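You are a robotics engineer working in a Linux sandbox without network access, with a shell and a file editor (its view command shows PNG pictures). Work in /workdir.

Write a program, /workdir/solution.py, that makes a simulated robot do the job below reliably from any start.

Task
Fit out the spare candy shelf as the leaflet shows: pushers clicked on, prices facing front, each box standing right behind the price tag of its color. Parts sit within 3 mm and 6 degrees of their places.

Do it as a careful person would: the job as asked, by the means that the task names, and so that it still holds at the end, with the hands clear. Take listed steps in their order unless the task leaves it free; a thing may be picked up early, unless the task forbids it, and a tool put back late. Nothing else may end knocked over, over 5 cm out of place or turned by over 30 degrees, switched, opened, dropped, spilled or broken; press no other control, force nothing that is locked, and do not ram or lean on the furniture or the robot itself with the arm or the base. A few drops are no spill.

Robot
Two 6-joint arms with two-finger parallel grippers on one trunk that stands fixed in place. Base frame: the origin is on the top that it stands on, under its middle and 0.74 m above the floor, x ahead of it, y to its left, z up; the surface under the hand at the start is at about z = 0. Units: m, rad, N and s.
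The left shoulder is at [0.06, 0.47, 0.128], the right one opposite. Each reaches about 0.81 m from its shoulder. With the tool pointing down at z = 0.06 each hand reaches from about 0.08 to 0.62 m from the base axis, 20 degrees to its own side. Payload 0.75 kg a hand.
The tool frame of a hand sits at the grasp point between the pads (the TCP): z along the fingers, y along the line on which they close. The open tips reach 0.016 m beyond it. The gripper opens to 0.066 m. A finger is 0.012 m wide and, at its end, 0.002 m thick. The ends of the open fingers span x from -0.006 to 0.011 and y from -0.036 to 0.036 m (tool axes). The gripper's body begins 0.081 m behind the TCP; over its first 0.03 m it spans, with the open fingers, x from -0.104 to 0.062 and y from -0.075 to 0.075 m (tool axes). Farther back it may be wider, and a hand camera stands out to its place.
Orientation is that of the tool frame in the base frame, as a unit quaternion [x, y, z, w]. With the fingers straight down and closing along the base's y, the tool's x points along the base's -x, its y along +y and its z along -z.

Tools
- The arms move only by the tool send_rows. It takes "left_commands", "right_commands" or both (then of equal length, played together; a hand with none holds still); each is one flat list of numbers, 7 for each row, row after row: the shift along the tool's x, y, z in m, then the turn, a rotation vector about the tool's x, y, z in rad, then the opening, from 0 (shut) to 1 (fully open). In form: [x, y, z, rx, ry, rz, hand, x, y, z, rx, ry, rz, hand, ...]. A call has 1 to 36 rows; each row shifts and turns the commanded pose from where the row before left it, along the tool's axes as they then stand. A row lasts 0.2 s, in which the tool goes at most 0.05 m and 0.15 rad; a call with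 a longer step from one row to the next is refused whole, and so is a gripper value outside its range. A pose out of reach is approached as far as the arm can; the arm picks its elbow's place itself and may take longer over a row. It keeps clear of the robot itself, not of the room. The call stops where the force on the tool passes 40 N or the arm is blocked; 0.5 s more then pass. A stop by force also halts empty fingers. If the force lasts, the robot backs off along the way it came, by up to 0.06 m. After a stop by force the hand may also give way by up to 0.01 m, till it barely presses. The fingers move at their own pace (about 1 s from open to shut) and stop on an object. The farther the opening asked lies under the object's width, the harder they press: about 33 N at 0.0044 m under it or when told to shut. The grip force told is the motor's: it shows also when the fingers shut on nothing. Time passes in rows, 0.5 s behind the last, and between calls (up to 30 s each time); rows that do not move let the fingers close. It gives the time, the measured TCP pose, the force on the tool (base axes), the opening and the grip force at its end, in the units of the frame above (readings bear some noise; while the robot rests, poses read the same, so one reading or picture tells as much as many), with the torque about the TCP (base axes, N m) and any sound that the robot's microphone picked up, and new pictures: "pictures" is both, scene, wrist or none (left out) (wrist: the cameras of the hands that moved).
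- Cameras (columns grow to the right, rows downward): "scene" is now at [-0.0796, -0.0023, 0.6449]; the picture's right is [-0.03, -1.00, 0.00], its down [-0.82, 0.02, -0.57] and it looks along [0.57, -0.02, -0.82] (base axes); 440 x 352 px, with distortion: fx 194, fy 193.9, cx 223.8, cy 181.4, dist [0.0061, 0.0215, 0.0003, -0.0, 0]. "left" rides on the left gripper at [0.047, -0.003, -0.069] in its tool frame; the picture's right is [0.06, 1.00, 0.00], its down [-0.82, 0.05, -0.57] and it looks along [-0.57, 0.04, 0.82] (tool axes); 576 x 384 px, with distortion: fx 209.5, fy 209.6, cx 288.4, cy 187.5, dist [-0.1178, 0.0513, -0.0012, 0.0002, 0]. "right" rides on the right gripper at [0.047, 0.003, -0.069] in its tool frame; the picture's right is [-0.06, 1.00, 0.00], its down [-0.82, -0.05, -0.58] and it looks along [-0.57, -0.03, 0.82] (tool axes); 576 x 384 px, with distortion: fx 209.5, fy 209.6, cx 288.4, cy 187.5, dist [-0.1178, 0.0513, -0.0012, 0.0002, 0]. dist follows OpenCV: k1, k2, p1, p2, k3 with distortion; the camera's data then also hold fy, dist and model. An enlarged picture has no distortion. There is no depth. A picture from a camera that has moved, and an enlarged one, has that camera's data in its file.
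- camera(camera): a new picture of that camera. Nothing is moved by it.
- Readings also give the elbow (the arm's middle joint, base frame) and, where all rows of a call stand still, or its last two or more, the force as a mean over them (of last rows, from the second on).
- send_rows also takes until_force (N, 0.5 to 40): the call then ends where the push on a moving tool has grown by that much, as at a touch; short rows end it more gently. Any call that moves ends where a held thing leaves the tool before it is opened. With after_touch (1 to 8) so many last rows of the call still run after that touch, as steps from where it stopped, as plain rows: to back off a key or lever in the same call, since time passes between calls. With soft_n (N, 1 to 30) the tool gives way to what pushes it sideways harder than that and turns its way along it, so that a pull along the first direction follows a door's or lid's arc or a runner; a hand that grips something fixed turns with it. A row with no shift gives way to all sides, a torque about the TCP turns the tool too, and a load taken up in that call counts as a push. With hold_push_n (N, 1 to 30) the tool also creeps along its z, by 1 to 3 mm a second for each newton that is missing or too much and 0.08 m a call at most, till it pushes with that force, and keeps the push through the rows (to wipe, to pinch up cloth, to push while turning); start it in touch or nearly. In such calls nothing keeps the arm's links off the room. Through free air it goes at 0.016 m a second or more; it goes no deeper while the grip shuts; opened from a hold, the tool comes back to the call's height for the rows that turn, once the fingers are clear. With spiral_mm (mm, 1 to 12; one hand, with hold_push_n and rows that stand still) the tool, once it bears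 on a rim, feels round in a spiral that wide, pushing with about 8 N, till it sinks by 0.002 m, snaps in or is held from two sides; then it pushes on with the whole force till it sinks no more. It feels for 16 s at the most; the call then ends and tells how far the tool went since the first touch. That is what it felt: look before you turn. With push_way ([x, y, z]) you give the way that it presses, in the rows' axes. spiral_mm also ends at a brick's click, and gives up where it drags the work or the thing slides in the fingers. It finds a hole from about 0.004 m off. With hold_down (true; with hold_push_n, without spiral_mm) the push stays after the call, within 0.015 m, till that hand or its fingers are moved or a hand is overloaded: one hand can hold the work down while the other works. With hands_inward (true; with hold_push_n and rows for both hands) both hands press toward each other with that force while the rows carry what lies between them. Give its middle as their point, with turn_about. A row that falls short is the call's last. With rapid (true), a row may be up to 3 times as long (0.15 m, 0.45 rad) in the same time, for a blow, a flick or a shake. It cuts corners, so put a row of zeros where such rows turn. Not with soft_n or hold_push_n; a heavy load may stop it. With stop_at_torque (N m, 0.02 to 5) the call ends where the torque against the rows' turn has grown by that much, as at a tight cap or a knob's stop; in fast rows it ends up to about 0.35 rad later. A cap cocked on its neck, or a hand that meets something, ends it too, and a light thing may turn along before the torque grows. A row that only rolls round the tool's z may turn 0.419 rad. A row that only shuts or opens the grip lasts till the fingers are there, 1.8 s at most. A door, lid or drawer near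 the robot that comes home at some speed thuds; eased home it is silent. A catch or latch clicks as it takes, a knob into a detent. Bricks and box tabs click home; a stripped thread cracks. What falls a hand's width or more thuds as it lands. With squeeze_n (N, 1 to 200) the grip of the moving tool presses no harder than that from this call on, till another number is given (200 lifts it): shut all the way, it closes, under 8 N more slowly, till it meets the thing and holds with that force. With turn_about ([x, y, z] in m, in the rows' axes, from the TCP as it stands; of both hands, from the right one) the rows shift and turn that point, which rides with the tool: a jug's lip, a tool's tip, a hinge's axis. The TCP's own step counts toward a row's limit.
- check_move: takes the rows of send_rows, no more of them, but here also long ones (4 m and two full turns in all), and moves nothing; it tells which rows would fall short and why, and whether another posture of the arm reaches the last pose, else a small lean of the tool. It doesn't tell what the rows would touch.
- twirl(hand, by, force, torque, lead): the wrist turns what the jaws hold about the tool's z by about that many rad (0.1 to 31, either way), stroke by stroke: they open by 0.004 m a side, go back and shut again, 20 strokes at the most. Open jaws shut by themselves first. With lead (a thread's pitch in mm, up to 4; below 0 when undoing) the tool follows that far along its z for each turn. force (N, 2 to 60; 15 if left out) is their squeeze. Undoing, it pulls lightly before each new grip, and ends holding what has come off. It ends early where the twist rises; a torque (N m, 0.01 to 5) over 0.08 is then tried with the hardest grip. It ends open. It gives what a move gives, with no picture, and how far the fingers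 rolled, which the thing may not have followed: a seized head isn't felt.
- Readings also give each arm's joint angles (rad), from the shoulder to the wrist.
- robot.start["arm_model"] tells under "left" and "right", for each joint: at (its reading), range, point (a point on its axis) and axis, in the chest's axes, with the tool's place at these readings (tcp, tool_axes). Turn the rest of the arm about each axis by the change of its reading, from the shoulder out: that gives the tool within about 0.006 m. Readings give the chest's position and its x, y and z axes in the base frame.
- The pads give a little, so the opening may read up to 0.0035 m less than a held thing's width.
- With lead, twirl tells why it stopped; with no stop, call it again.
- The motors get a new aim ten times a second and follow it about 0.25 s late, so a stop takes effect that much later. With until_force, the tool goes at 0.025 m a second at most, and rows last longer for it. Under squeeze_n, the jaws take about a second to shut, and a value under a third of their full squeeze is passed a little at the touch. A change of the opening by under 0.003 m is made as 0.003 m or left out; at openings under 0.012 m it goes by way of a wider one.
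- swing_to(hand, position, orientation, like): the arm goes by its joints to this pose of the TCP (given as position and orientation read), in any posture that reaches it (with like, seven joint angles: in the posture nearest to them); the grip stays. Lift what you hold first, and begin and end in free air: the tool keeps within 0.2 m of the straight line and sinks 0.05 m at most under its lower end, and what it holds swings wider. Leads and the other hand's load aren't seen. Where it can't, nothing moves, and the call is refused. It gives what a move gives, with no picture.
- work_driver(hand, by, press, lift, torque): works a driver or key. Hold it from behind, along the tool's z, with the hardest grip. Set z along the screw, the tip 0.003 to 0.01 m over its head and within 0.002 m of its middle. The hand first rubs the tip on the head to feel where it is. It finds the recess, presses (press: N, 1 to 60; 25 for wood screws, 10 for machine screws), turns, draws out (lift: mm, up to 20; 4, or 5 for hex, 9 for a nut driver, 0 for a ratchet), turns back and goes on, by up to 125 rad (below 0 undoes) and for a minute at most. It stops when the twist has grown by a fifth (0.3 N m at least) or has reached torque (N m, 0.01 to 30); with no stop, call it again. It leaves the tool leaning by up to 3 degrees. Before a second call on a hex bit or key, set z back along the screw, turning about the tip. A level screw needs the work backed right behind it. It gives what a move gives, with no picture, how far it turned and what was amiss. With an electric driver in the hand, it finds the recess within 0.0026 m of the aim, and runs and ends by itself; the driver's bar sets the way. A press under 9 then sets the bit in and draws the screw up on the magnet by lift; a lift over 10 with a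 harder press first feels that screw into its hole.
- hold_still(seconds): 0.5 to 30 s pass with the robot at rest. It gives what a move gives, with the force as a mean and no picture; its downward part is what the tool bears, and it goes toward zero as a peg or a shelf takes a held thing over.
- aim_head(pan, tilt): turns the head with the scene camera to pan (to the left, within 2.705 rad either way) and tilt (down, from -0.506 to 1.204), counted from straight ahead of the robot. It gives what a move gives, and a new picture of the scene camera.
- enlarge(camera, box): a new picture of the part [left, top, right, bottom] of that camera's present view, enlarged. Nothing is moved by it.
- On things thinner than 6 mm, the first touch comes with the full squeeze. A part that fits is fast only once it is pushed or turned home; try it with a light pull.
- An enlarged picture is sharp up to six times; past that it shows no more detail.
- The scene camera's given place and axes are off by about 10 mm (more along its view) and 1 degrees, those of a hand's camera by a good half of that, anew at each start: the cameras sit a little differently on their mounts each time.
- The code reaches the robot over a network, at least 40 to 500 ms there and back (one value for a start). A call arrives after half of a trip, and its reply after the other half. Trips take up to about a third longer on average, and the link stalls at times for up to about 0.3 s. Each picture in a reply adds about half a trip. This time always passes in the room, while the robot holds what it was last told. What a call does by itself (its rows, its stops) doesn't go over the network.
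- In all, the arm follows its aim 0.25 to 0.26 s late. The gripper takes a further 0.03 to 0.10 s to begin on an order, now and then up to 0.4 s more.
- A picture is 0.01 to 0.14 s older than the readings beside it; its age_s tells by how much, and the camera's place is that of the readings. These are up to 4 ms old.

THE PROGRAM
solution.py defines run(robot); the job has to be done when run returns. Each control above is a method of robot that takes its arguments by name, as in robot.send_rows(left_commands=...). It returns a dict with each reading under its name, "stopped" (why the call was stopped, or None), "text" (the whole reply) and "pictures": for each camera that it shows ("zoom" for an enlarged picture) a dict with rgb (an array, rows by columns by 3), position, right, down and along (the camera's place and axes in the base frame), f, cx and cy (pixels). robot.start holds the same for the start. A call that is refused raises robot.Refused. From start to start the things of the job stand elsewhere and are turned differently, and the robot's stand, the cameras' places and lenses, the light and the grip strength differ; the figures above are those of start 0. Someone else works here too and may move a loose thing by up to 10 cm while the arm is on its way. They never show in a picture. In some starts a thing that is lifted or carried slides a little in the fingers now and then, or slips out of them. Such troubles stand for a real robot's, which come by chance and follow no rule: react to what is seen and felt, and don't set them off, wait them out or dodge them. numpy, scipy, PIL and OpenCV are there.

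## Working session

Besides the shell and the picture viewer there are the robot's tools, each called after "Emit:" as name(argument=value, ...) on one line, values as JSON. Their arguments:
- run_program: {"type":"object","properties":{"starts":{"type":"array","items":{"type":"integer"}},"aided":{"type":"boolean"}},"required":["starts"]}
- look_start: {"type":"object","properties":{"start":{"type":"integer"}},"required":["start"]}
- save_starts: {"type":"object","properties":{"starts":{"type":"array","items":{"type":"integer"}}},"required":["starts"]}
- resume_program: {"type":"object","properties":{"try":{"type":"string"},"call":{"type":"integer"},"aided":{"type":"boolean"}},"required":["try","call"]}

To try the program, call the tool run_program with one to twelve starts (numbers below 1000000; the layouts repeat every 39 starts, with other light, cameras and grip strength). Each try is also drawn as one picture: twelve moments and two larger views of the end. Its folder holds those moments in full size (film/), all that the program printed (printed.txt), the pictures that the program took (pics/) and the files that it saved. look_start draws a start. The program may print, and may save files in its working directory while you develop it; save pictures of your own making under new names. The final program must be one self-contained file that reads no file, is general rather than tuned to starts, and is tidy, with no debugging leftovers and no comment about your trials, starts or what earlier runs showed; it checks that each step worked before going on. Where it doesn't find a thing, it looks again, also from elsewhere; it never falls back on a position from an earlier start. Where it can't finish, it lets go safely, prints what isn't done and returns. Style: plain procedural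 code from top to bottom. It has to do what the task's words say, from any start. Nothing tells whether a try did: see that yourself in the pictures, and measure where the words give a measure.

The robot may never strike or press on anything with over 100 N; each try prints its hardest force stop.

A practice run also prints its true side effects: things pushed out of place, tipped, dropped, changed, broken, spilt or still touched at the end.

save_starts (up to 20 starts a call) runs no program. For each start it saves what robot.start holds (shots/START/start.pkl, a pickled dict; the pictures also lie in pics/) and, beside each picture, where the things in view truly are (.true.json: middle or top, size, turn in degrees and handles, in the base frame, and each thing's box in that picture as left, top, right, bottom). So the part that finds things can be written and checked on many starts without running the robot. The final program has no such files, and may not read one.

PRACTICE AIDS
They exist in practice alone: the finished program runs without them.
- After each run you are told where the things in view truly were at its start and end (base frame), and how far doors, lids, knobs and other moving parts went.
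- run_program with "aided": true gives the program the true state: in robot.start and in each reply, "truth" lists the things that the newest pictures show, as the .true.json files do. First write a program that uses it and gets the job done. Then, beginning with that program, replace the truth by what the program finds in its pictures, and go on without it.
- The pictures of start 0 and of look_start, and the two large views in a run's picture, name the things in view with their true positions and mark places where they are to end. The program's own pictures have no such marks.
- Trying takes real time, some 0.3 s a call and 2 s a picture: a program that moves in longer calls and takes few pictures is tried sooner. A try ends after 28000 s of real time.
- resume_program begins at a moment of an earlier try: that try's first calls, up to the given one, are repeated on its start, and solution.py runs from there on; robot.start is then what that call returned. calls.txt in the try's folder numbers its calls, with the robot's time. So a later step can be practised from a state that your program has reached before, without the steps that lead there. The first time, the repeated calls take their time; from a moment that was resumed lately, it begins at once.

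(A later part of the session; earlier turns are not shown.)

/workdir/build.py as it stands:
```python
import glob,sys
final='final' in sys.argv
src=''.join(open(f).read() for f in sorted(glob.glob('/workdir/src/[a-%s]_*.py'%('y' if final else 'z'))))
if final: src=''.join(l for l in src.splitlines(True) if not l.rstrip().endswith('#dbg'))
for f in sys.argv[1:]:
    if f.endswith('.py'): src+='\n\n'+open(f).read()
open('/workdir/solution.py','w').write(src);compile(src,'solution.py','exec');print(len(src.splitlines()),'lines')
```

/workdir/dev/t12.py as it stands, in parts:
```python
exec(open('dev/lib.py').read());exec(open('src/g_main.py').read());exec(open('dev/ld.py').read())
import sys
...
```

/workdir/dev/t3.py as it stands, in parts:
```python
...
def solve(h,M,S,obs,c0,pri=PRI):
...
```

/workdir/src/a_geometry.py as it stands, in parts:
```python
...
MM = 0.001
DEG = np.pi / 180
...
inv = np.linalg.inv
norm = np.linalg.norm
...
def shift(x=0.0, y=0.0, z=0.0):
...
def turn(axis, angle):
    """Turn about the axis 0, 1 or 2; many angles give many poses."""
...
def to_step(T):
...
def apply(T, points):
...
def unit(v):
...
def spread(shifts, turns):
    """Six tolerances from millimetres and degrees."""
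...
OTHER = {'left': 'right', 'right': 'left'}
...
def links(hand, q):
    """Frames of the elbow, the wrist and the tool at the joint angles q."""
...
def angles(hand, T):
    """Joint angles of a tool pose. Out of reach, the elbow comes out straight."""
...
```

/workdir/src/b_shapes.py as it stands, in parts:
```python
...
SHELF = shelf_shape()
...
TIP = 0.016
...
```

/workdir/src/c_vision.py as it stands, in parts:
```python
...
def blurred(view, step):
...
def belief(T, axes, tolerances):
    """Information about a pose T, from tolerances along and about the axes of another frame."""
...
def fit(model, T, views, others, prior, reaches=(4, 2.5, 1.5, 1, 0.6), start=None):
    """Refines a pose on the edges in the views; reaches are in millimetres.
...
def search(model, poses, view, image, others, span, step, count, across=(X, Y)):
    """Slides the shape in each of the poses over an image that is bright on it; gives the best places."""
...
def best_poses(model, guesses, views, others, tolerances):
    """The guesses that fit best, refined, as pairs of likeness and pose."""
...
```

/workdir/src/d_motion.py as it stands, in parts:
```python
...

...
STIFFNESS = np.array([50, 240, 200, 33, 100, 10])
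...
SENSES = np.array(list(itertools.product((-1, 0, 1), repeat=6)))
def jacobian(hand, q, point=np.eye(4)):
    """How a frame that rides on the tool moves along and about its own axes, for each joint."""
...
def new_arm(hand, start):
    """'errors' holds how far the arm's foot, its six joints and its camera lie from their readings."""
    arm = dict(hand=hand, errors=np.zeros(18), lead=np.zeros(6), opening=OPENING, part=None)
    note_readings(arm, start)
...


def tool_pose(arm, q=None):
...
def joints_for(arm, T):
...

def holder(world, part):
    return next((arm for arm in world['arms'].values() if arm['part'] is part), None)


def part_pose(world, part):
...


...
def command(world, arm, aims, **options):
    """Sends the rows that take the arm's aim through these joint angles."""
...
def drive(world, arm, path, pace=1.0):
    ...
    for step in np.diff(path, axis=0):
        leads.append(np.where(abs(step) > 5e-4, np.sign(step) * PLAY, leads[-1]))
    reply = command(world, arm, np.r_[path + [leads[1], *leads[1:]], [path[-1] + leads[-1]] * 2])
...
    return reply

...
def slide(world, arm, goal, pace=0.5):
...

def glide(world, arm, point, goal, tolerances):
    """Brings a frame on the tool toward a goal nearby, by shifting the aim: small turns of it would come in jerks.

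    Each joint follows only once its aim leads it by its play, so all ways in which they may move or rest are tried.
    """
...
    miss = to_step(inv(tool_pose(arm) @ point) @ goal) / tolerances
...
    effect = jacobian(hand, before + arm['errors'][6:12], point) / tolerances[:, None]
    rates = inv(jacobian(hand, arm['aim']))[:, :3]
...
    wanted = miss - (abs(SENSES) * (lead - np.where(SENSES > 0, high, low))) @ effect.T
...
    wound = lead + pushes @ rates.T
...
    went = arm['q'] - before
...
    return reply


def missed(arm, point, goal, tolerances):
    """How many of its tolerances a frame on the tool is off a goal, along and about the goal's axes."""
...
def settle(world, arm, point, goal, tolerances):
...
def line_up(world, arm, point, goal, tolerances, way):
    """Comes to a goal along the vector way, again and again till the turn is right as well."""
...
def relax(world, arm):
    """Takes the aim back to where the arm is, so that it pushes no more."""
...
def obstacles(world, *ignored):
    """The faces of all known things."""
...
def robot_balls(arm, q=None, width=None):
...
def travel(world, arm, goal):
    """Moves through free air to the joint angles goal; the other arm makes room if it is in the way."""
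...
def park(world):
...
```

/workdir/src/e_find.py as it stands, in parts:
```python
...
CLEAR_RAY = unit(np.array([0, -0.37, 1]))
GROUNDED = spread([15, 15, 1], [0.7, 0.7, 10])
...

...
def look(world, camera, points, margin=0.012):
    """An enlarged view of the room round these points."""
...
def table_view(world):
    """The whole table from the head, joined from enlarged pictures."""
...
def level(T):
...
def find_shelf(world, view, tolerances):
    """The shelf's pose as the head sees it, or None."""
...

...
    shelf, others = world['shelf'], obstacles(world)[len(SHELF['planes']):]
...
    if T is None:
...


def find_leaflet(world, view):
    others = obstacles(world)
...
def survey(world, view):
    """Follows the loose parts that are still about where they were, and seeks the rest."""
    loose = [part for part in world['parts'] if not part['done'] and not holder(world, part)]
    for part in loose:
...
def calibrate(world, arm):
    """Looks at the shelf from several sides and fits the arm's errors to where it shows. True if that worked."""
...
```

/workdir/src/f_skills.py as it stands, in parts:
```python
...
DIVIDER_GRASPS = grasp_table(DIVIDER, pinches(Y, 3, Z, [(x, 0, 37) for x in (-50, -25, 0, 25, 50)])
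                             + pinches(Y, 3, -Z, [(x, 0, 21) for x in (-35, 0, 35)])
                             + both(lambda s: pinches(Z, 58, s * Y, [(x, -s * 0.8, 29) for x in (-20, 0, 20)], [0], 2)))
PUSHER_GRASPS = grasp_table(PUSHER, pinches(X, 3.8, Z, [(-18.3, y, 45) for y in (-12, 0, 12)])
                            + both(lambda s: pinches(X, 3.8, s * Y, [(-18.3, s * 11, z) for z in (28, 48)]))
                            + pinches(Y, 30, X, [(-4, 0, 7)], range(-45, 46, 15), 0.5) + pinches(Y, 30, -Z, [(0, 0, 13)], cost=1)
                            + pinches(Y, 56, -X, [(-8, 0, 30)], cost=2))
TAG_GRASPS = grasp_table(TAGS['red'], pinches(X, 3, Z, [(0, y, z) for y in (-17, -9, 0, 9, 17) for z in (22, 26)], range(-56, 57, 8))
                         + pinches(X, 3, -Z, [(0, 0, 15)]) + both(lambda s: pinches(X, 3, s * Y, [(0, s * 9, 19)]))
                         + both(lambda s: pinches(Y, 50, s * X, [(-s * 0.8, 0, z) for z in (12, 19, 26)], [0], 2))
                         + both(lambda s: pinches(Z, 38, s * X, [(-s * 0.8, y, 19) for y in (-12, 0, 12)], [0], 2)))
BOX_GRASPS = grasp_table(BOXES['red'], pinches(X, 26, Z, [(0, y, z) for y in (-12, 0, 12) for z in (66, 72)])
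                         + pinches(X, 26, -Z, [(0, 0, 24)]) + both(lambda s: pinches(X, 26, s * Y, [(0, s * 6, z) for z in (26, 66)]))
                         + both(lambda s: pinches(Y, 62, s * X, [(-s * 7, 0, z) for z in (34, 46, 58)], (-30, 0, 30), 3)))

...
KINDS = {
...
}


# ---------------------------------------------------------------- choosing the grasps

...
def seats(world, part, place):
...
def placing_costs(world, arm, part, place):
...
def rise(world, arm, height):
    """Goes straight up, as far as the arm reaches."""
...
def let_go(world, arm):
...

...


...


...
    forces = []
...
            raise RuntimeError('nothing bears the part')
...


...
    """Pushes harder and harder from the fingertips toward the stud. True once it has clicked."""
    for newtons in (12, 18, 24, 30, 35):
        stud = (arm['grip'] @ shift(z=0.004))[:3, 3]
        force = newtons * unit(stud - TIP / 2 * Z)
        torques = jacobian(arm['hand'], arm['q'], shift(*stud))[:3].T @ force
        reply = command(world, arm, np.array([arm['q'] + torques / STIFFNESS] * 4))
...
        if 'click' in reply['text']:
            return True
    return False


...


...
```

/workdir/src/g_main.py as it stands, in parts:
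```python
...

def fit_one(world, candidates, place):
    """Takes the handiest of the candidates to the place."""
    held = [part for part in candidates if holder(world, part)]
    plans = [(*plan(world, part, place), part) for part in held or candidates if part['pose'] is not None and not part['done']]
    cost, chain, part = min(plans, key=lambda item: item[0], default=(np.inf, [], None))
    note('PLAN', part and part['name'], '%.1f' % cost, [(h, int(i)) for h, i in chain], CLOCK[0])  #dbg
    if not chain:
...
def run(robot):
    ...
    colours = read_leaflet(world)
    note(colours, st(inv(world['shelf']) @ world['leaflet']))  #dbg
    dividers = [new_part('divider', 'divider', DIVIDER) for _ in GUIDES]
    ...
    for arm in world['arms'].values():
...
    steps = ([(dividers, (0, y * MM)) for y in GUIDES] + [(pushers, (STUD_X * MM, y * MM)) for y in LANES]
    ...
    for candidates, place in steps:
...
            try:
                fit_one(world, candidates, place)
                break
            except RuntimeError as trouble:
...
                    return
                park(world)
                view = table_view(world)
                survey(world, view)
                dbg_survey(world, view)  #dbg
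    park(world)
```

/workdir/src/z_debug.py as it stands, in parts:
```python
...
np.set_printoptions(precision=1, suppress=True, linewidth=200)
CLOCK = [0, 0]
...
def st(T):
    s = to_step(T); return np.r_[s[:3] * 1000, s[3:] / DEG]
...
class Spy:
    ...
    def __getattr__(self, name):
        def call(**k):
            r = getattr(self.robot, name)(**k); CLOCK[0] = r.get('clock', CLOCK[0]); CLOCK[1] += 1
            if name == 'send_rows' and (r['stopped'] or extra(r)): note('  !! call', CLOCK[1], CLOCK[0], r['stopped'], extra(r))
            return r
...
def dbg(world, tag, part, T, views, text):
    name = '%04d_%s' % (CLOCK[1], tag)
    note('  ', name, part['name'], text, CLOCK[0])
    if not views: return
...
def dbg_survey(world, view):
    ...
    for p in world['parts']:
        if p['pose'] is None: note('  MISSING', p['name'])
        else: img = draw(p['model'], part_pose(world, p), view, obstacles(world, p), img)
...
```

```bash
cd /workdir && python3 - <<'EOF'
s=open('src/d_motion.py').read()
s=s.replace("PLAY = np.array([5.5, 11, 9, 3, 2.5, 4.5]) * 0.001","PLAY = np.array([5, 10, 7.5, 2, 1.8, 4.5]) * 0.001")
s=s.replace("play=PLAY.copy(), lead=np.zeros(6), sense=np.zeros(6), opening","lead=np.zeros(6), opening")
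s=s.replace("np.sign(step) * arm['play'], leads[-1]","np.sign(step) * PLAY, leads[-1]")
s=s.replace("arm.update(lead=leads[-1], aim=arm['q'] + leads[-1], sense=np.zeros(6))","arm['lead'], arm['aim'] = leads[-1], arm['q'] + leads[-1]")
a=s.index("def glide(");b=s.index("def missed(")
s=s[:a]+'''def glide(world, arm, point, goal, tolerances):
    """Brings a frame on the tool toward a goal nearby, by shifting the aim: small turns of it would come in jerks.

    Each joint follows only once its aim leads it by its play, so all ways in which they may move or rest are tried.
    """
    hand, before, lead = arm['hand'], arm['q'], arm['lead']
    miss = to_step(inv(tool_pose(arm) @ point) @ goal) / tolerances
    miss = (miss - np.clip(miss, -0.4, 0.4)) * [1, 1, 1, 0, 0, 0]
    effect = jacobian(hand, before + arm['errors'][6:12], point) / tolerances[:, None]
    rates = inv(jacobian(hand, arm['aim']))[:, :3]
    low, high = np.minimum(lead, -PLAY), np.maximum(lead, PLAY)
    rows = np.swapaxes((effect * abs(SENSES)[:, None]) @ rates, 1, 2)
    wanted = miss - (abs(SENSES) * (lead - np.where(SENSES > 0, high, low))) @ effect.T
    pushes = np.linalg.solve(rows @ np.swapaxes(rows, 1, 2) + np.eye(3) / 0.015 ** 2, rows @ wanted[..., None])[..., 0]
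    wound = lead + pushes @ rates.T
    steps = wound - np.clip(wound, low, high)
    doubt = 0.08 * PLAY * (steps * lead < 0) * norm(effect, axis=0)
    best = (((miss - steps @ effect.T) ** 2).sum(1) + (doubt ** 2).sum(1) + (norm(pushes, axis=1) / 0.015) ** 2).argmin()
    shares = [*np.linspace(0, 1, 2 + int(norm(pushes[best]) / 0.008))[1:], 1, 1, 1]
    reply = command(world, arm, angles(hand, links(hand, arm['aim'])[2] @ np.array([shift(*pushes[best] * k) for k in shares])))
    went = arm['q'] - before
    arm['lead'] = np.where(abs(went) > 0.0012, np.sign(went) * PLAY, np.clip(wound[best] - went, -2 * PLAY, 2 * PLAY))
    return reply


'''+s[b:]
s=s.replace("""    holders = [arm for arm in world['arms'].values() if arm['part'] is part]
    return tool_pose(holders[0]) @ holders[0]['grip'] if holders else part['pose']
""","""    arm = holder(world, part)
    return tool_pose(arm) @ arm['grip'] if arm else part['pose']
""")
s=s.replace("def part_pose(world, part):","""def holder(world, part):
    return next((arm for arm in world['arms'].values() if arm['part'] is part), None)


def part_pose(world, part):""")
open('src/d_motion.py','w').write(s)

s=open('src/e_find.py').read()
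s=s.replace("def find_leaflet(",'''def follow_shelf(world):
    """Looks where the shelf stands now. What has been set into it goes along."""
    shelf, others = world['shelf'], obstacles(world)[len(SHELF['planes']):]
    view = look(world, 'scene', apply(shelf, SHELF['corners']), 0.03)
    fits = [fit(SHELF, shelf, [view], others, belief(shelf, shelf, SLIDING), (2, 1.2, 0.8, 0.6))]
    if fits[0][1] < 0.6:
        guesses = search(SHELF, shelf @ turn(2, np.arange(-8, 9, 1) * DEG), view, np.log(blurred(view, 1)[..., 0] + 20), others, 0.024, 0.002, 4)
        fits += [fit(SHELF, T, [view], others, belief(T, T, SLIDING), (3, 2, 1.2, 0.8, 0.6)) for T in guesses]
    T, share, _ = max(fits, key=lambda result: result[1])
    note('    shelf %.2f' % share, st(inv(shelf) @ T)[[0, 1, 5]])  #dbg
    if share < 0.4:
        T = find_shelf(world, table_view(world), SLIDING)
    if T is None:
        raise RuntimeError('the shelf is not to be seen')
    world['shelf'] = level(T)
    for part in world['parts']:
        if part['done']:
            part['pose'] = world['shelf'] @ inv(shelf) @ part['pose']


def find_leaflet(''')
s=s.replace("GROUNDED = spread([15, 15, 1], [0.7, 0.7, 10])","GROUNDED = spread([15, 15, 1], [0.7, 0.7, 10])\nSLIDING = spread([8, 8, 0.02], [0.01, 0.01, 3])")
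s=s.replace("not any(arm['part'] is part for arm in world['arms'].values())","not holder(world, part)")
open('src/e_find.py','w').write(s)

s=open('src/f_skills.py').read()
a=s.index("# For each kind:");b=s.index("# ---------------------------------------------------------------- choosing")
s=s[:a]+'''# For each kind: the heights over the shelf's foot at which it is carried in and at which it rests, and its gates. A gate is
# the height of a rim that it has to pass, where along the shelf's x it meets that rim, and how far back it keeps there.
KINDS = {
    'divider': dict(grasps=DIVIDER_GRASPS, turns=(0, np.pi), squeeze=200, entry=0.074, seat=0.005,
                    gates=((0.0396, 0.096, -0.0015), (0.0218, -0.096, 0.0002)), tolerances=spread([0.5, 0.3, 1], [0.8, 0.5, 0.4])),
    'pusher': dict(grasps=PUSHER_GRASPS, turns=(0,), squeeze=200, entry=0.074, seat=0.0088,
                   gates=((0.016, 0, 0),), tolerances=spread([0.3, 0.3, 1], [0.7, 0.7, 0.8])),
    'tag': dict(grasps=TAG_GRASPS, turns=(0,), squeeze=200, entry=0.05, seat=0.004,
                gates=((0.02, 0, 0),), tolerances=spread([0.3, 0.35, 1], [0.7, 1.0, 0.5])),
    'box': dict(grasps=BOX_GRASPS, turns=(0, np.pi), squeeze=9, entry=0.072, seat=0.005,
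                gates=((0.0218, 0, 0.002), (0.008, 0, 0)), tolerances=spread([0.6, 0.8, 1.2], [0.8, 0.8, 0.8])),
}


'''+s[b:]
s=s.replace('''def holder(world, part):
    return next((arm for arm in world['arms'].values() if arm['part'] is part), None)


''','')
s=s.replace("print(","note(")
a=s.index("def height(");
s=s[:a]+'''def gate_frames(world, arm, kind, place, angle):
    """For each gate: the frame on the tool that has to pass it, and the pose in which that frame just meets the rim."""
    return [(arm['grip'] @ turn(2, -angle) @ shift(x), world['shelf'] @ shift(*place) @ shift(x + back, 0, rim))
            for rim, x, back in kind['gates']]


def height(arm, point):
    return (tool_pose(arm) @ point)[2, 3]


def lower(world, arm, kind, gates):
    """Lowers the held part in small steps, steering it through its gates, until something bears it."""
    forces = []
    while len(forces) < 3 or forces[-1] < max(forces[:2]) + 4.5:
        point, goal = next(((point, rim) for point, rim in gates if height(arm, point) > rim[2, 3] - 0.003), (gates[-1][0], None))
        above = height(arm, point) - (kind['seat'] if goal is None else goal[2, 3])
        step = np.clip(above - 0.005, 0.0022, 0.005)
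        goal = shift(z=-step) @ (tool_pose(arm) @ point if goal is None else shift(z=above) @ goal)
        if len(forces) > 45 or height(arm, arm['grip']) < kind['seat'] - 0.008:
            raise RuntimeError('nothing bears the part')
        reply = glide(world, arm, point, goal, kind['tolerances'] * [1, 1, 0.7, 2, 2, 2])
        forces.append(reply[arm['hand'] + '_mean force'][2])
        note('     lower', st(inv(goal) @ tool_pose(arm) @ point)[[0, 1, 3, 4, 5]], 'z %.1f' % (1000 * height(arm, point)), np.array(reply[arm['hand'] + '_mean force']), extra(reply))  #dbg


def press_home(world, arm):
    """Pushes harder and harder from the fingertips toward the stud. True once it has clicked."""
    for newtons in (12, 18, 24, 30, 35):
        stud = (arm['grip'] @ shift(z=0.004))[:3, 3]
        force = newtons * unit(stud - TIP / 2 * Z)
        torques = jacobian(arm['hand'], arm['q'], shift(*stud))[:3].T @ force
        reply = command(world, arm, np.array([arm['q'] + torques / STIFFNESS] * 4))
        note('     press', newtons, st(inv(world['shelf']) @ tool_pose(arm) @ arm['grip']), reply[arm['hand'] + '_mean force'], extra(reply))  #dbg
        if 'click' in reply['text']:
            return True
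    return False


FEELERS = np.array([(0, 0), (0, 0), (0.4, 0.4), (-0.4, -0.4), (0.4, -0.4), (-0.4, 0.4), (0, 0), (0.8, 0), (0, 0.8), (-0.8, 0), (0, -0.8)]) * MM


def set_in(world, arm, part, place):
    """Carries the held part over its place, lines it up by sight and lowers it in."""
    kind, model = KINDS[part['kind']], part['model']
    way = placing_costs(world, arm, part, place)[:, arm['grasp']].argmin()
    seat = seats(world, part, place)[way]
    entry, hover = (shift(z=z - kind['seat']) @ seat for z in (kind['entry'], kind['gates'][0][0] + 0.008))
    travel(world, arm, joints_for(arm, entry @ inv(arm['grip'])))
    busy = robot_balls(arm, joints_for(arm, np.array([entry, seat]) @ inv(arm['grip']))).reshape(-1, 4)
    watch(world, world['arms'][OTHER[arm['hand']]], apply(hover, model['points'][model['points'][:, 2] < 0.02][::5]), busy)

    def measure():
        follow_shelf(world)
        seat = seats(world, part, place)[way]
        see_grip(world, arm, shelf_views(world, np.r_[apply(part_pose(world, part), model['corners']), apply(seat, model['corners'])]))
        return gate_frames(world, arm, kind, place, kind['turns'][way])

    point, rim = measure()[0]
    slide(world, arm, shift(z=kind['entry'] - 0.004 - rim[2, 3]) @ rim @ inv(point), 0.3)
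    line_up(world, arm, point, shift(z=0.009) @ rim, kind['tolerances'] * [3, 3, 2, 1, 1, 1], -0.012 * Z)
    for feeler in FEELERS:
        gates = [(point, rim @ shift(*feeler)) for point, rim in measure()]
        lower(world, arm, kind, gates)
        depth = height(arm, arm['grip']) - kind['seat']
        home = depth < 0.0065 and press_home(world, arm) if part['kind'] == 'pusher' else depth < 0.003
        if home:
            break
        point, rim = min(gates, key=lambda gate: abs(height(arm, gate[0]) - gate[1][2, 3]))
        settle(world, arm, point, shift(z=0.009) @ rim, kind['tolerances'] * [3, 3, 2, 2, 2, 2])
    else:
        raise RuntimeError(f"the {part['name']} doesn't go in")
    relax(world, arm)
    let_go(world, arm)
    rise(world, arm, 0.04)
    follow_shelf(world)
    seat = seats(world, part, place)[way]
    views = shelf_views(world, apply(seat, model['corners']))
    found = best_poses(model, [seat], views, obstacles(world, part), spread(3, 3))
    dbg(world, 'done', part, found[0][1] if found else seat, views, f"like {found[0][0]:.2f} off {st(inv(seat) @ found[0][1])}" if found else 'none')  #dbg
    part['pose'], part['done'] = seat, True
'''
open('src/f_skills.py','w').write(s)

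s=open('src/z_debug.py').read()
s=s.replace("CLOCK = [0, 0]\n","CLOCK = [0, 0]\ndef note(*a):\n    with open('log.txt', 'a') as f: print(*a, file=f)\n")
s=s.replace("print('  !! call'","note('  !! call'").replace("print('  ', name","note('  ', name").replace("print('  MISSING'","note('  MISSING'")
open('src/z_debug.py','w').write(s)
s=open('src/g_main.py').read()
s=s.replace("print('PLAN'","note('PLAN'").replace("print(colours","note(colours").replace("print('calibrated', calibrate(world, arm), CLOCK[0])","note('calibrated', calibrate(world, arm), CLOCK[0])")
s=s.replace("""        try:
            fit_one(world, candidates, place)
        except RuntimeError as trouble:
            print('TROUBLE', trouble)
            return
""","""        for attempt in range(3):
            try:
                fit_one(world, candidates, place)
                break
            except RuntimeError as trouble:
                print('TROUBLE', trouble, CLOCK)
                note('TROUBLE', trouble, CLOCK)  #dbg
                if any(arm['part'] for arm in world['arms'].values()):
                    return
                park(world)
                view = table_view(world)
                survey(world, view)
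                dbg_survey(world, view)  #dbg
""")
open('src/g_main.py','w').write(s)
EOF
python3 build.py
```

```text
1449 lines
```

Emit:
run_program(starts=[0,13,5])

```text
start 0: the program ran to its end; ended at 457 s after 241 calls; force stops 0; side effects: cs pusher2 is still touched; picture: runs/013_start0/film.png
truly, at the start (base frame, m): lane divider middle [0.346, 0.325, 0.033], turned -89.0 degrees; lane divider middle [0.347, 0.27, 0.033], turned -89.0 degrees; red price tag middle [0.466, -0.322, 0.023], turned -99.0 degrees; raisin box middle [0.363, -0.413, 0.05], turned -99.0 degrees; green price tag middle [0.292, -0.296, 0.023], turned -99.0 degrees; mint box middle [0.45, -0.426, 0.05], turned -99.0 degrees; yellow price tag middle [0.379, -0.309, 0.023], turned -99.0 degrees; fruit chew box middle [0.291, -0.398, 0.05], turned -178.0 degrees; lane pusher middle [0.258, 0.188, 0.036], turned -89.0 degrees; lane pusher middle [0.324, 0.195, 0.022], turned 79.0 degrees; lane pusher middle [0.434, 0.191, 0.036], turned -89.0 degrees; spare candy shelf middle [0.365, -0.052, 0.03], turned -89.0 degrees; divider tray middle [0.347, 0.245, 0.009], turned -89.0 degrees; candy tray middle [0.37, -0.364, 0.007], turned -99.0 degrees; candy shelf leaflet middle [0.595, 0.251, 0.133], turned -89.0 degrees
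truly, at the end (base frame, m): lane divider middle [0.374, -0.031, 0.038], turned 99.0 degrees; lane divider middle [0.387, -0.111, 0.036], turned -81.0 degrees; red price tag middle [0.466, -0.322, 0.023], turned -99.0 degrees; raisin box middle [0.363, -0.413, 0.05], turned -99.0 degrees; green price tag middle [0.292, -0.296, 0.023], turned -99.0 degrees; mint box middle [0.45, -0.426, 0.05], turned -99.0 degrees; yellow price tag middle [0.379, -0.309, 0.023], turned -99.0 degrees; fruit chew box middle [0.291, -0.398, 0.05], turned -178.0 degrees; lane pusher middle [0.259, 0.187, 0.036], turned -88.0 degrees; lane pusher middle [0.326, 0.195, 0.022], turned 80.0 degrees; lane pusher middle [0.425, 0.018, 0.046], turned -81.0 degrees; spare candy shelf middle [0.386, -0.07, 0.033], turned -81.0 degrees; divider tray middle [0.348, 0.245, 0.009], turned -88.0 degrees; candy shelf leaflet middle [0.595, 0.251, 0.133], turned -89.0 degrees; candy tray middle [0.37, -0.364, 0.007], turned -99.0 degrees
TROUBLE the left arm was stopped: out of reach [456.8, 241]

start 13: the program ran to its end; ended at 501 s after 341 calls; force stops 0; side effects: cs divider0 is still touched; picture: runs/013_start13/film.png
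truly, at the start (base frame, m): lane divider middle [0.219, 0.335, 0.033], turned -83.0 degrees; lane divider middle [0.226, 0.281, 0.033], turned -83.0 degrees; red price tag middle [0.464, -0.262, 0.023], turned -67.0 degrees; raisin box middle [0.424, -0.393, 0.05], turned -67.0 degrees; green price tag middle [0.302, -0.331, 0.023], turned -67.0 degrees; mint box middle [0.505, -0.358, 0.05], turned -67.0 degrees; yellow price tag middle [0.383, -0.297, 0.023], turned -67.0 degrees; fruit chew box middle [0.35, -0.443, 0.05], turned 91.0 degrees; lane pusher middle [0.134, 0.209, 0.022], turned -5.0 degrees; lane pusher middle [0.234, 0.201, 0.036], turned -83.0 degrees; lane pusher middle [0.321, 0.212, 0.036], turned -83.0 degrees; spare candy shelf middle [0.32, -0.022, 0.03], turned -78.0 degrees; divider tray middle [0.229, 0.256, 0.009], turned -83.0 degrees; candy tray middle [0.404, -0.347, 0.007], turned -67.0 degrees; candy shelf leaflet middle [0.485, 0.321, 0.133], turned -78.0 degrees
truly, at the end (base frame, m): lane divider middle [0.357, -0.069, 0.05], turned -76.0 degrees; lane divider middle [0.338, 0.01, 0.034], turned 105.0 degrees; red price tag middle [0.464, -0.262, 0.023], turned -67.0 degrees; raisin box middle [0.424, -0.393, 0.05], turned -67.0 degrees; green price tag middle [0.302, -0.331, 0.023], turned -67.0 degrees; mint box middle [0.505, -0.358, 0.05], turned -67.0 degrees; yellow price tag middle [0.383, -0.297, 0.023], turned -67.0 degrees; fruit chew box middle [0.35, -0.443, 0.05], turned 91.0 degrees; lane pusher middle [0.134, 0.209, 0.022], turned -5.0 degrees; lane pusher middle [0.234, 0.202, 0.036], turned -83.0 degrees; lane pusher middle [0.321, 0.213, 0.036], turned -83.0 degrees; spare candy shelf middle [0.354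, -0.028, 0.03], turned -76.0 degrees; candy tray middle [0.404, -0.347, 0.007], turned -67.0 degrees; divider tray middle [0.229, 0.256, 0.009], turned -83.0 degrees; candy shelf leaflet middle [0.489, 0.322, 0.133], turned -77.0 degrees
TROUBLE the divider doesn't go in [501.0, 341]

start 5: the program ran to its end; ended at 419 s after 240 calls; force stops 0; side effects: cs pusher2 is still touched; picture: runs/013_start5/film.png
truly, at the start (base frame, m): lane divider middle [0.283, 0.315, 0.033], turned -82.0 degrees; lane divider middle [0.291, 0.261, 0.033], turned -82.0 degrees; red price tag middle [0.413, -0.271, 0.023], turned -74.0 degrees; raisin box middle [0.379, -0.417, 0.05], turned 106.0 degrees; green price tag middle [0.244, -0.32, 0.023], turned -74.0 degrees; mint box middle [0.442, -0.372, 0.05], turned -74.0 degrees; yellow price tag middle [0.328, -0.296, 0.023], turned -74.0 degrees; fruit chew box middle [0.273, -0.421, 0.05], turned -74.0 degrees; lane pusher middle [0.212, 0.169, 0.036], turned -82.0 degrees; lane pusher middle [0.3, 0.181, 0.036], turned -82.0 degrees; lane pusher middle [0.387, 0.193, 0.036], turned -82.0 degrees; divider tray middle [0.294, 0.236, 0.009], turned -82.0 degrees; spare candy shelf middle [0.325, -0.063, 0.03], turned -89.0 degrees; candy shelf leaflet middle [0.558, 0.239, 0.133], turned -89.0 degrees; candy tray middle [0.344, -0.349, 0.007], turned -74.0 degrees
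truly, at the end (base frame, m): lane divider middle [0.334, -0.028, 0.046], turned 93.0 degrees; lane divider middle [0.338, -0.108, 0.04], turned 93.0 degrees; red price tag middle [0.413, -0.271, 0.023], turned -74.0 degrees; raisin box middle [0.379, -0.417, 0.05], turned 106.0 degrees; green price tag middle [0.244, -0.32, 0.023], turned -74.0 degrees; mint box middle [0.442, -0.372, 0.05], turned -74.0 degrees; yellow price tag middle [0.328, -0.296, 0.023], turned -74.0 degrees; fruit chew box middle [0.273, -0.421, 0.05], turned -74.0 degrees; lane pusher middle [0.213, 0.168, 0.036], turned -82.0 degrees; lane pusher middle [0.3, 0.18, 0.036], turned -82.0 degrees; lane pusher middle [0.389, 0.016, 0.056], turned -87.0 degrees; spare candy shelf middle [0.342, -0.067, 0.039], turned -87.0 degrees; divider tray middle [0.294, 0.235, 0.009], turned -82.0 degrees; candy shelf leaflet middle [0.558, 0.239, 0.133], turned -89.0 degrees; candy tray middle [0.344, -0.349, 0.007], turned -74.0 degrees
TROUBLE the left arm was stopped: out of reach [418.8, 240]
```

```bash
cd /workdir && cut -c1-150 runs/013_start0/log.txt | head -150
```

```text
['red', 'green', 'yellow'] [140.3 299.5   0.1  -0.1   0.1  -0. ]
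calibrated True 77.6
calibrated True 134.7
PLAN divider 2.2 [('left', 36)] 134.7
   0048_take divider like 0.89 moved [-0.1  3.1  0.5  2.7  0.  -0.1] 140.2
   0052_take divider like 0.87 moved [-0.   0.9  0.5  1.3  0.   0. ] 146.4
   closed 0.0021 [ 0.5 -0.7  0.4 -0.1 -0.3 -0.2]
   0056_grip divider like 0.60 moved [-0.3  0.1  0.9  0.   2.4 -0.7] 153.3
    shelf 0.84 [0. 0. 0.]
    view scene 0.83 [ 0.1  0.1 -0.3 -0.1  0.1 -0. ]
    view left 0.79 [-0.4 -0.2  0.1  0.1  0.1 -0.1]
    view right 0.73 [ 0.1  0.1 -0.   0.1  0.  -0.1]
   0064_grip divider like 0.74 moved [-0.4 -0.3  0.2 -0.2 -2.4  0.1] 170.2
    shelf 0.83 [-0.1  0.   0. ]
    view scene 0.83 [ 0.1 -0.1 -0.1 -0.   0.1 -0. ]
    view left 0.79 [-0.2 -0.5  0.   0.   0.  -0.1]
    view right 0.73 [-0.   0.1 -0.2  0.1  0.1 -0. ]
   0073_grip divider like 0.58 moved [ 0.4 -0.1 -0.1  0.1 -0.3 -0.2] 181.5
     lower [ 1.4  0.4 -0.3  0.2  0.1] z 48.1 [ 0.3 -0.7  0.1] 
     lower [-0.9 -0.  -0.2  0.   0.6] z 46.3 [-2.7  6.6 -0.8] 
     lower [-0.2  1.  -0.   0.1  0.7] z 43.6 [-4.9  9.2 -1.9] 
     lower [ 0.3 -0.3 -0.2  0.1  0.6] z 42.4 [-3.7  6.8 -0.8] 
     lower [ 0.6 -0.6 -0.2  0.   0.6] z 41.8 [-3.4  5.7 -0.6] 
     lower [ 0.7 -1.  -0.3  0.   0.6] z 41.2 [ 1.8 -4.4  1.1] 
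     lower [ 0.1  0.4 -0.   0.2  0.6] z 39.5 [ 3.  -6.3  1. ] 
     lower [ 0.2  0.  -0.1  0.1  0.6] z 38.3 [ 2.9 -6.1  0.8] 
     lower [ 0.1 -0.1 -0.1  0.1  0.4] z 35.3 [ 2.8 -6.6  0.5] 
     lower [-1.7  0.2  0.1  0.1  0.2] z 30.2 [ 3.3 -7.6  0.4] 
     lower [ 0.3 -0.2 -0.2 -0.   0.2] z 28.5 [ 1.5 -4.4  0.6] 
     lower [ 0.4 -0.1 -0.3 -0.   0.3] z 25.6 [ 1.7 -3.9  0.7] 
     lower [ 0.3 -0.3 -0.3 -0.   0.4] z 24.4 [ 2.3 -4.5  1.1] 
     lower [ 0.2 -0.3 -0.4 -0.1  0.4] z 22.4 [ 2.5 -5.1  1.4] 
     lower [ 0.2 -0.5 -0.4 -0.1  0.4] z 21.2 [ 2.1 -3.8  1.2] 
     lower [ 0.1 -0.2 -0.5 -0.1  0.3] z 19.0 [ 1.8 -4.   1. ] 
     lower [ 0.  -0.2 -0.5 -0.1  0.3] z 17.3 [ 1.5 -3.9  1.6] 
     lower [-0.2  0.3  0.5  0.2 -0. ] z 10.2 [-4.4  7.6 -0.5] 
     lower [ 0.2 -0.5 -0.  -0.  -0. ] z 9.0 [-3.8  7.9 -0.3] 
     lower [0.  0.4 0.2 0.1 0. ] z 7.3 [-4.8  8.6 -0.8] 
     lower [ 0.3 -0.3 -0.2 -0.1 -0. ] z 5.1 [ 3.4 -6.8  1.9] 
     lower [ 0.1 -0.2 -0.1 -0.1  0. ] z 4.9 [ 3.8 -9.1  4.5] 
     lower [ 0.  -0.2 -0.1 -0.   0. ] z 4.8 [ 3.  -8.2  6. ] 
    shelf 0.83 [-0. -0. -0.]
    view scene 0.84 [ 0.2  0.  -0.3 -0.   0.  -0. ]
    view left 0.82 [ 0.2 -0.3  0.1  0.1  0.   0.1]
    view right 0.73 [ 0.   0.1 -0.1  0.1 -0.  -0.1]
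   0104_done divider like 0.74 off [-0.5  1.1  0.4  1.2 -0.1 -0.1] 229.1
PLAN divider 4.7 [('left', 17)] 229.1
   0107_take divider like 0.88 moved [ 0.5  0.8 -0.6 -1.5  0.4  0.3] 236.1
   0112_take divider like 0.75 moved [ 1.4 -1.2 -1.1 -1.1  0.  -0. ] 244.0
   closed 0.0021 [ 1.7 -0.1  0.4 -0.  -0.  -0.1]
   0117_grip divider like 0.58 moved [ 0.1  0.3  0.7 -0.1 -0.5 -0.5] 252.8
    shelf 0.63 [ 0.1  0.  -0. ]
    view scene 0.61 [ 0.   0.  -0.2 -0.  -0.1 -0. ]
    view left 0.70 [-0.6  0.1 -0.  -0.4 -0.2 -0. ]
    view right 0.73 [-0.6 -0.2 -0.2  0.1 -0.   0. ]
   0124_grip divider like 0.61 moved [-1.1 -0.4 -1.7 -0.2  1.2 -0.6] 268.1
    shelf 0.65 [ 0.1 -0.   0. ]
    view scene 0.65 [-0.   0.  -0.3 -0.  -0.1 -0. ]
    view left 0.74 [-0.8 -0.4  0.2  0.   0.  -0. ]
    view right 0.74 [-0.6 -0.1 -0.1  0.1 -0.  -0. ]
   0145_grip divider like 0.71 moved [ 0.6 -0.1 -0.3  0.3  0.3  0.3] 298.7
     lower [ 0.4  0.9 -0.3 -0.3 -0.5] z 42.6 [  3.5 -17.3  -1.7] 
     lower [ 0.5  1.5 -0.4 -0.4 -0.4] z 39.5 [  2.9 -13.5  -1.7] 
     lower [ 0.4 -0.4 -1.3 -0.7  0. ] z 43.9 [-2.5 14.1 -1.1] 
     lower [-0.1 -0.5 -1.3 -0.6  0.1] z 42.2 [-2.3 12.4 -0.9] 
     lower [-0.  -1.5 -1.3 -0.6  0.1] z 39.4 [-2.7 15.  -1.1] 
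     lower [-0.2 -0.1 -0.9 -0.6  0.1] z 37.5 [  2.8 -11.3  -0.5] 
     lower [-0.4 -0.5 -1.  -0.5  0. ] z 34.8 [  2.8 -11.6  -0.7] 
     lower [ 0.   1.2 -0.7 -0.5 -0.4] z 25.4 [  2.9 -14.3  -1.4] 
     lower [ 0.7  0.3 -1.1 -0.5 -0.3] z 24.6 [ 1.9 -9.1 -0.6] 
     lower [-1.5  0.3 -1.3 -0.6  0.1] z 20.1 [ 1.9 -6.1 -0.6] 
     lower [ 0.5 -0.1 -1.5 -0.6 -0. ] z 19.4 [ 1.4 -9.3 -0.5] 
     lower [ 0.5  0.1 -1.6 -0.7  0.1] z 16.4 [ 1.9 -8.1  0.2] 
     lower [-0.1 -0.2  0.1  0.   0. ] z 14.4 [-1.6  7.6  0.7] 
     lower [ 0.1 -0.1  0.3 -0.  -0. ] z 8.7 [-2.6 13.6  0.1] 
     lower [-0.  -0.3 -0.1 -0.1  0. ] z 7.7 [ 1.7 -8.   0.1] 
     lower [-0.1  0.2 -0.  -0.2 -0.2] z 4.4 [  2.5 -10.8   0.5] 
     lower [ 0.  -0.1 -0.   0.   0. ] z 4.2 [-0.1 -0.1  0.3] 
     lower [ 0.4 -0.3 -0.2 -0.1  0.1] z 3.6 [ 1.2 -6.6  3.3] 
    shelf 0.67 [-0.1 -0.1  0.1]
    view scene 0.68 [-0.3  0.1  0.4 -0.  -0.  -0. ]
    view left 0.77 [-0.5 -0.4  0.1  0.   0.  -0. ]
    view right 0.71 [-0.6  0.  -0.1 -0.  -0.  -0.1]
   0171_done divider like 0.78 off [-0.6 -0.2  0.2 -0.   0.9 -0. ] 338.3
PLAN pusher 2.8 [('left', 25)] 338.3
   0175_take pusher like 0.90 moved [ 1.6  1.3  0.3  0.3 -0.8  0.7] 353.1
   0177_take pusher like 0.90 moved [ 0.3  0.1 -0.2 -0.   0.  -0.1] 356.0
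   closed 0.0029 [-0.9  1.3  2.2 -0.3 -0.2 -0. ]
   0182_grip pusher like 0.76 moved [-0.   0.2  0.4  0.3  0.  -0.4] 365.0
    shelf 0.82 [ 0.   0.  -0.1]
    view scene 0.79 [-0.1  0.2 -0.1 -0.1 -0.  -0. ]
    view left 0.84 [-0.2 -0.1 -0.1  0.1 -0.  -0.1]
    view right 0.80 [-0.5 -0.  -0.2  0.1 -0.  -0. ]
   0189_grip pusher like 0.76 moved [ 0.  -0.3 -0.2 -0.1  0.  -0.2] 373.1
    shelf 0.83 [-0.1  0.1  0. ]
    view scene 0.84 [-0.4  0.1  0.3 -0.1 -0.2  0. ]
    view left 0.83 [-0.1 -0.3  0.1  0.2 -0.1 -0. ]
    view right 0.66 [-0.5 -0.  -0.2  0.1 -0.1 -0. ]
   0197_grip pusher like 0.69 moved [-0.1 -0.  -0.3 -0.3 -0.1  0. ] 383.1
     lower [0.3 0.1 0.1 0.3 0. ] z 22.6 [ 0.5 -0.1  1.6] 
     lower [ 0.  -0.7  0.2  0.3 -0. ] z 20.4 [0.2 0.7 2. ] 
     lower [ 0.  -0.9  0.1  0.3 -0. ] z 20.3 [ 0.8 -1.4  2.4] 
     lower [0.2 0.3 0.2 0.3 0. ] z 17.7 [ 0.7 -1.7  2. ] 
     lower [ 0.3  0.6  0.4  0.5 -0. ] z 14.1 [-1.5  0.7  1.6] 
     lower [0.6 0.2 0.4 0.4 0. ] z 13.1 [-1.6  2.2  0.8] 
     lower [0.6 0.  0.4 0.5 0. ] z 12.0 [-1.5  2.3  1.2] 
     lower [-0.1 -0.   0.1  0.   0. ] z 10.5 [-6.7  8.2  2.5] 
     lower [-0.  0.  0.  0.  0.] z 10.5 [-4.5  5.9  3.9] 
     lower [-0.  0.  0.  0.  0.] z 10.5 [-3.4  5.4  5. ] 
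     lower [-0.  -0.2 -0.   0.1 -0.1] z 10.5 [-9.6 11.1  7.2] 
     press 12 [60.6 80.9 10.5  0.5  0.5 -0.1] [-7.61, 2.19, 11.45] 
  !! call 210 406.2 None {'heard': 'snap'}
     press 18 [60.2 81.3  9.5  0.8  0.7 -0.2] [-11.25, 2.4, 15.52] {'heard': 'snap'}
     press 24 [60.3 81.4  9.5  0.8  0.7 -0.2] [-8.57, -5.12, 20.91] 
     press 30 [60.6 81.7  9.5  0.7  0.4 -0.1] [-10.96, -6.91, 27.85] 
     press 35 [61.3 81.8  9.5  0.7  0.2 -0.2] [-15.4, -4.4, 32.1] 
    shelf 0.50 [10.4 -9.5  4.2]
    view scene 0.63 [-1.4 -0.2  4.   0.3  0.3 -0. ]
    view left 0.01 [ 0.1  0.1 -0.1  0.  -0.   0. ]
    view right 0.06 [-0.3 -0.3 -0.   0.   0.   0.1]
   0223_grip pusher like 0.67 moved [-0.9 -0.4  1.2  0.3  5.8 -0.4] 423.3
     lower [-1.8 -1.3  4.3  1.8  0.4] z 22.8 [-11.8  14.9 -12.2] 
     lower [-0.2 -2.6  4.   1.8  0.2] z 22.4 [-12.2  14.9 -11.7] 
     lower [-0.3 -2.5  4.   1.8  0.2] z 22.4 [ 0.8 -1.9 -9.6] 
     lower [-0.3 -1.4  4.1  2.1  0.1] z 18.0 [  7.6 -10.2  -7.4] 
     lower [-0.4  0.8  4.3  2.2  0.1] z 12.4 [  9.7 -12.5  -7.9] 
     lower [-0.2  1.   0.1  0.1 -0. ] z 9.6 [ 10.6 -13.4  -8.5] 
     lower [ 0.2  0.4 -0.2 -0.1  0.1] z 8.3 [ 11.6 -15.6  -7.6] 
     lower [-0.1  0.  -0.2 -0.1  0. ] z 8.3 [ 11.  -15.7  -6.8] 
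     press 12 [60.1 83.1  8.5  4.1  1.9  0.1] [-8.89, 2.02, 9.7] 
     press 18 [60.2 83.1  8.6  4.1  1.8  0.1] [-10.99, 0.42, 15.01] 
     press 24 [60.2 83.2  8.7  4.1  1.8  0.1] [-7.75, -8.16, 23.07] 
     press 30 [64.3 84.   9.   4.2  1.   0.2] [-8.53, -10.12, 30.02] 
     press 35 [64.4 84.   9.1  4.2  0.9  0. ] [-12.47, -11.7, 34.65] 
  !! call 241 456.8 None {'left hand out of reach, approached as far as the arm can': 'row 2 (row 2: the arm is stretched; short by 0.003 m and 0.0 ra
TROUBLE the left arm was stopped: out of reach [456.8, 241]
```

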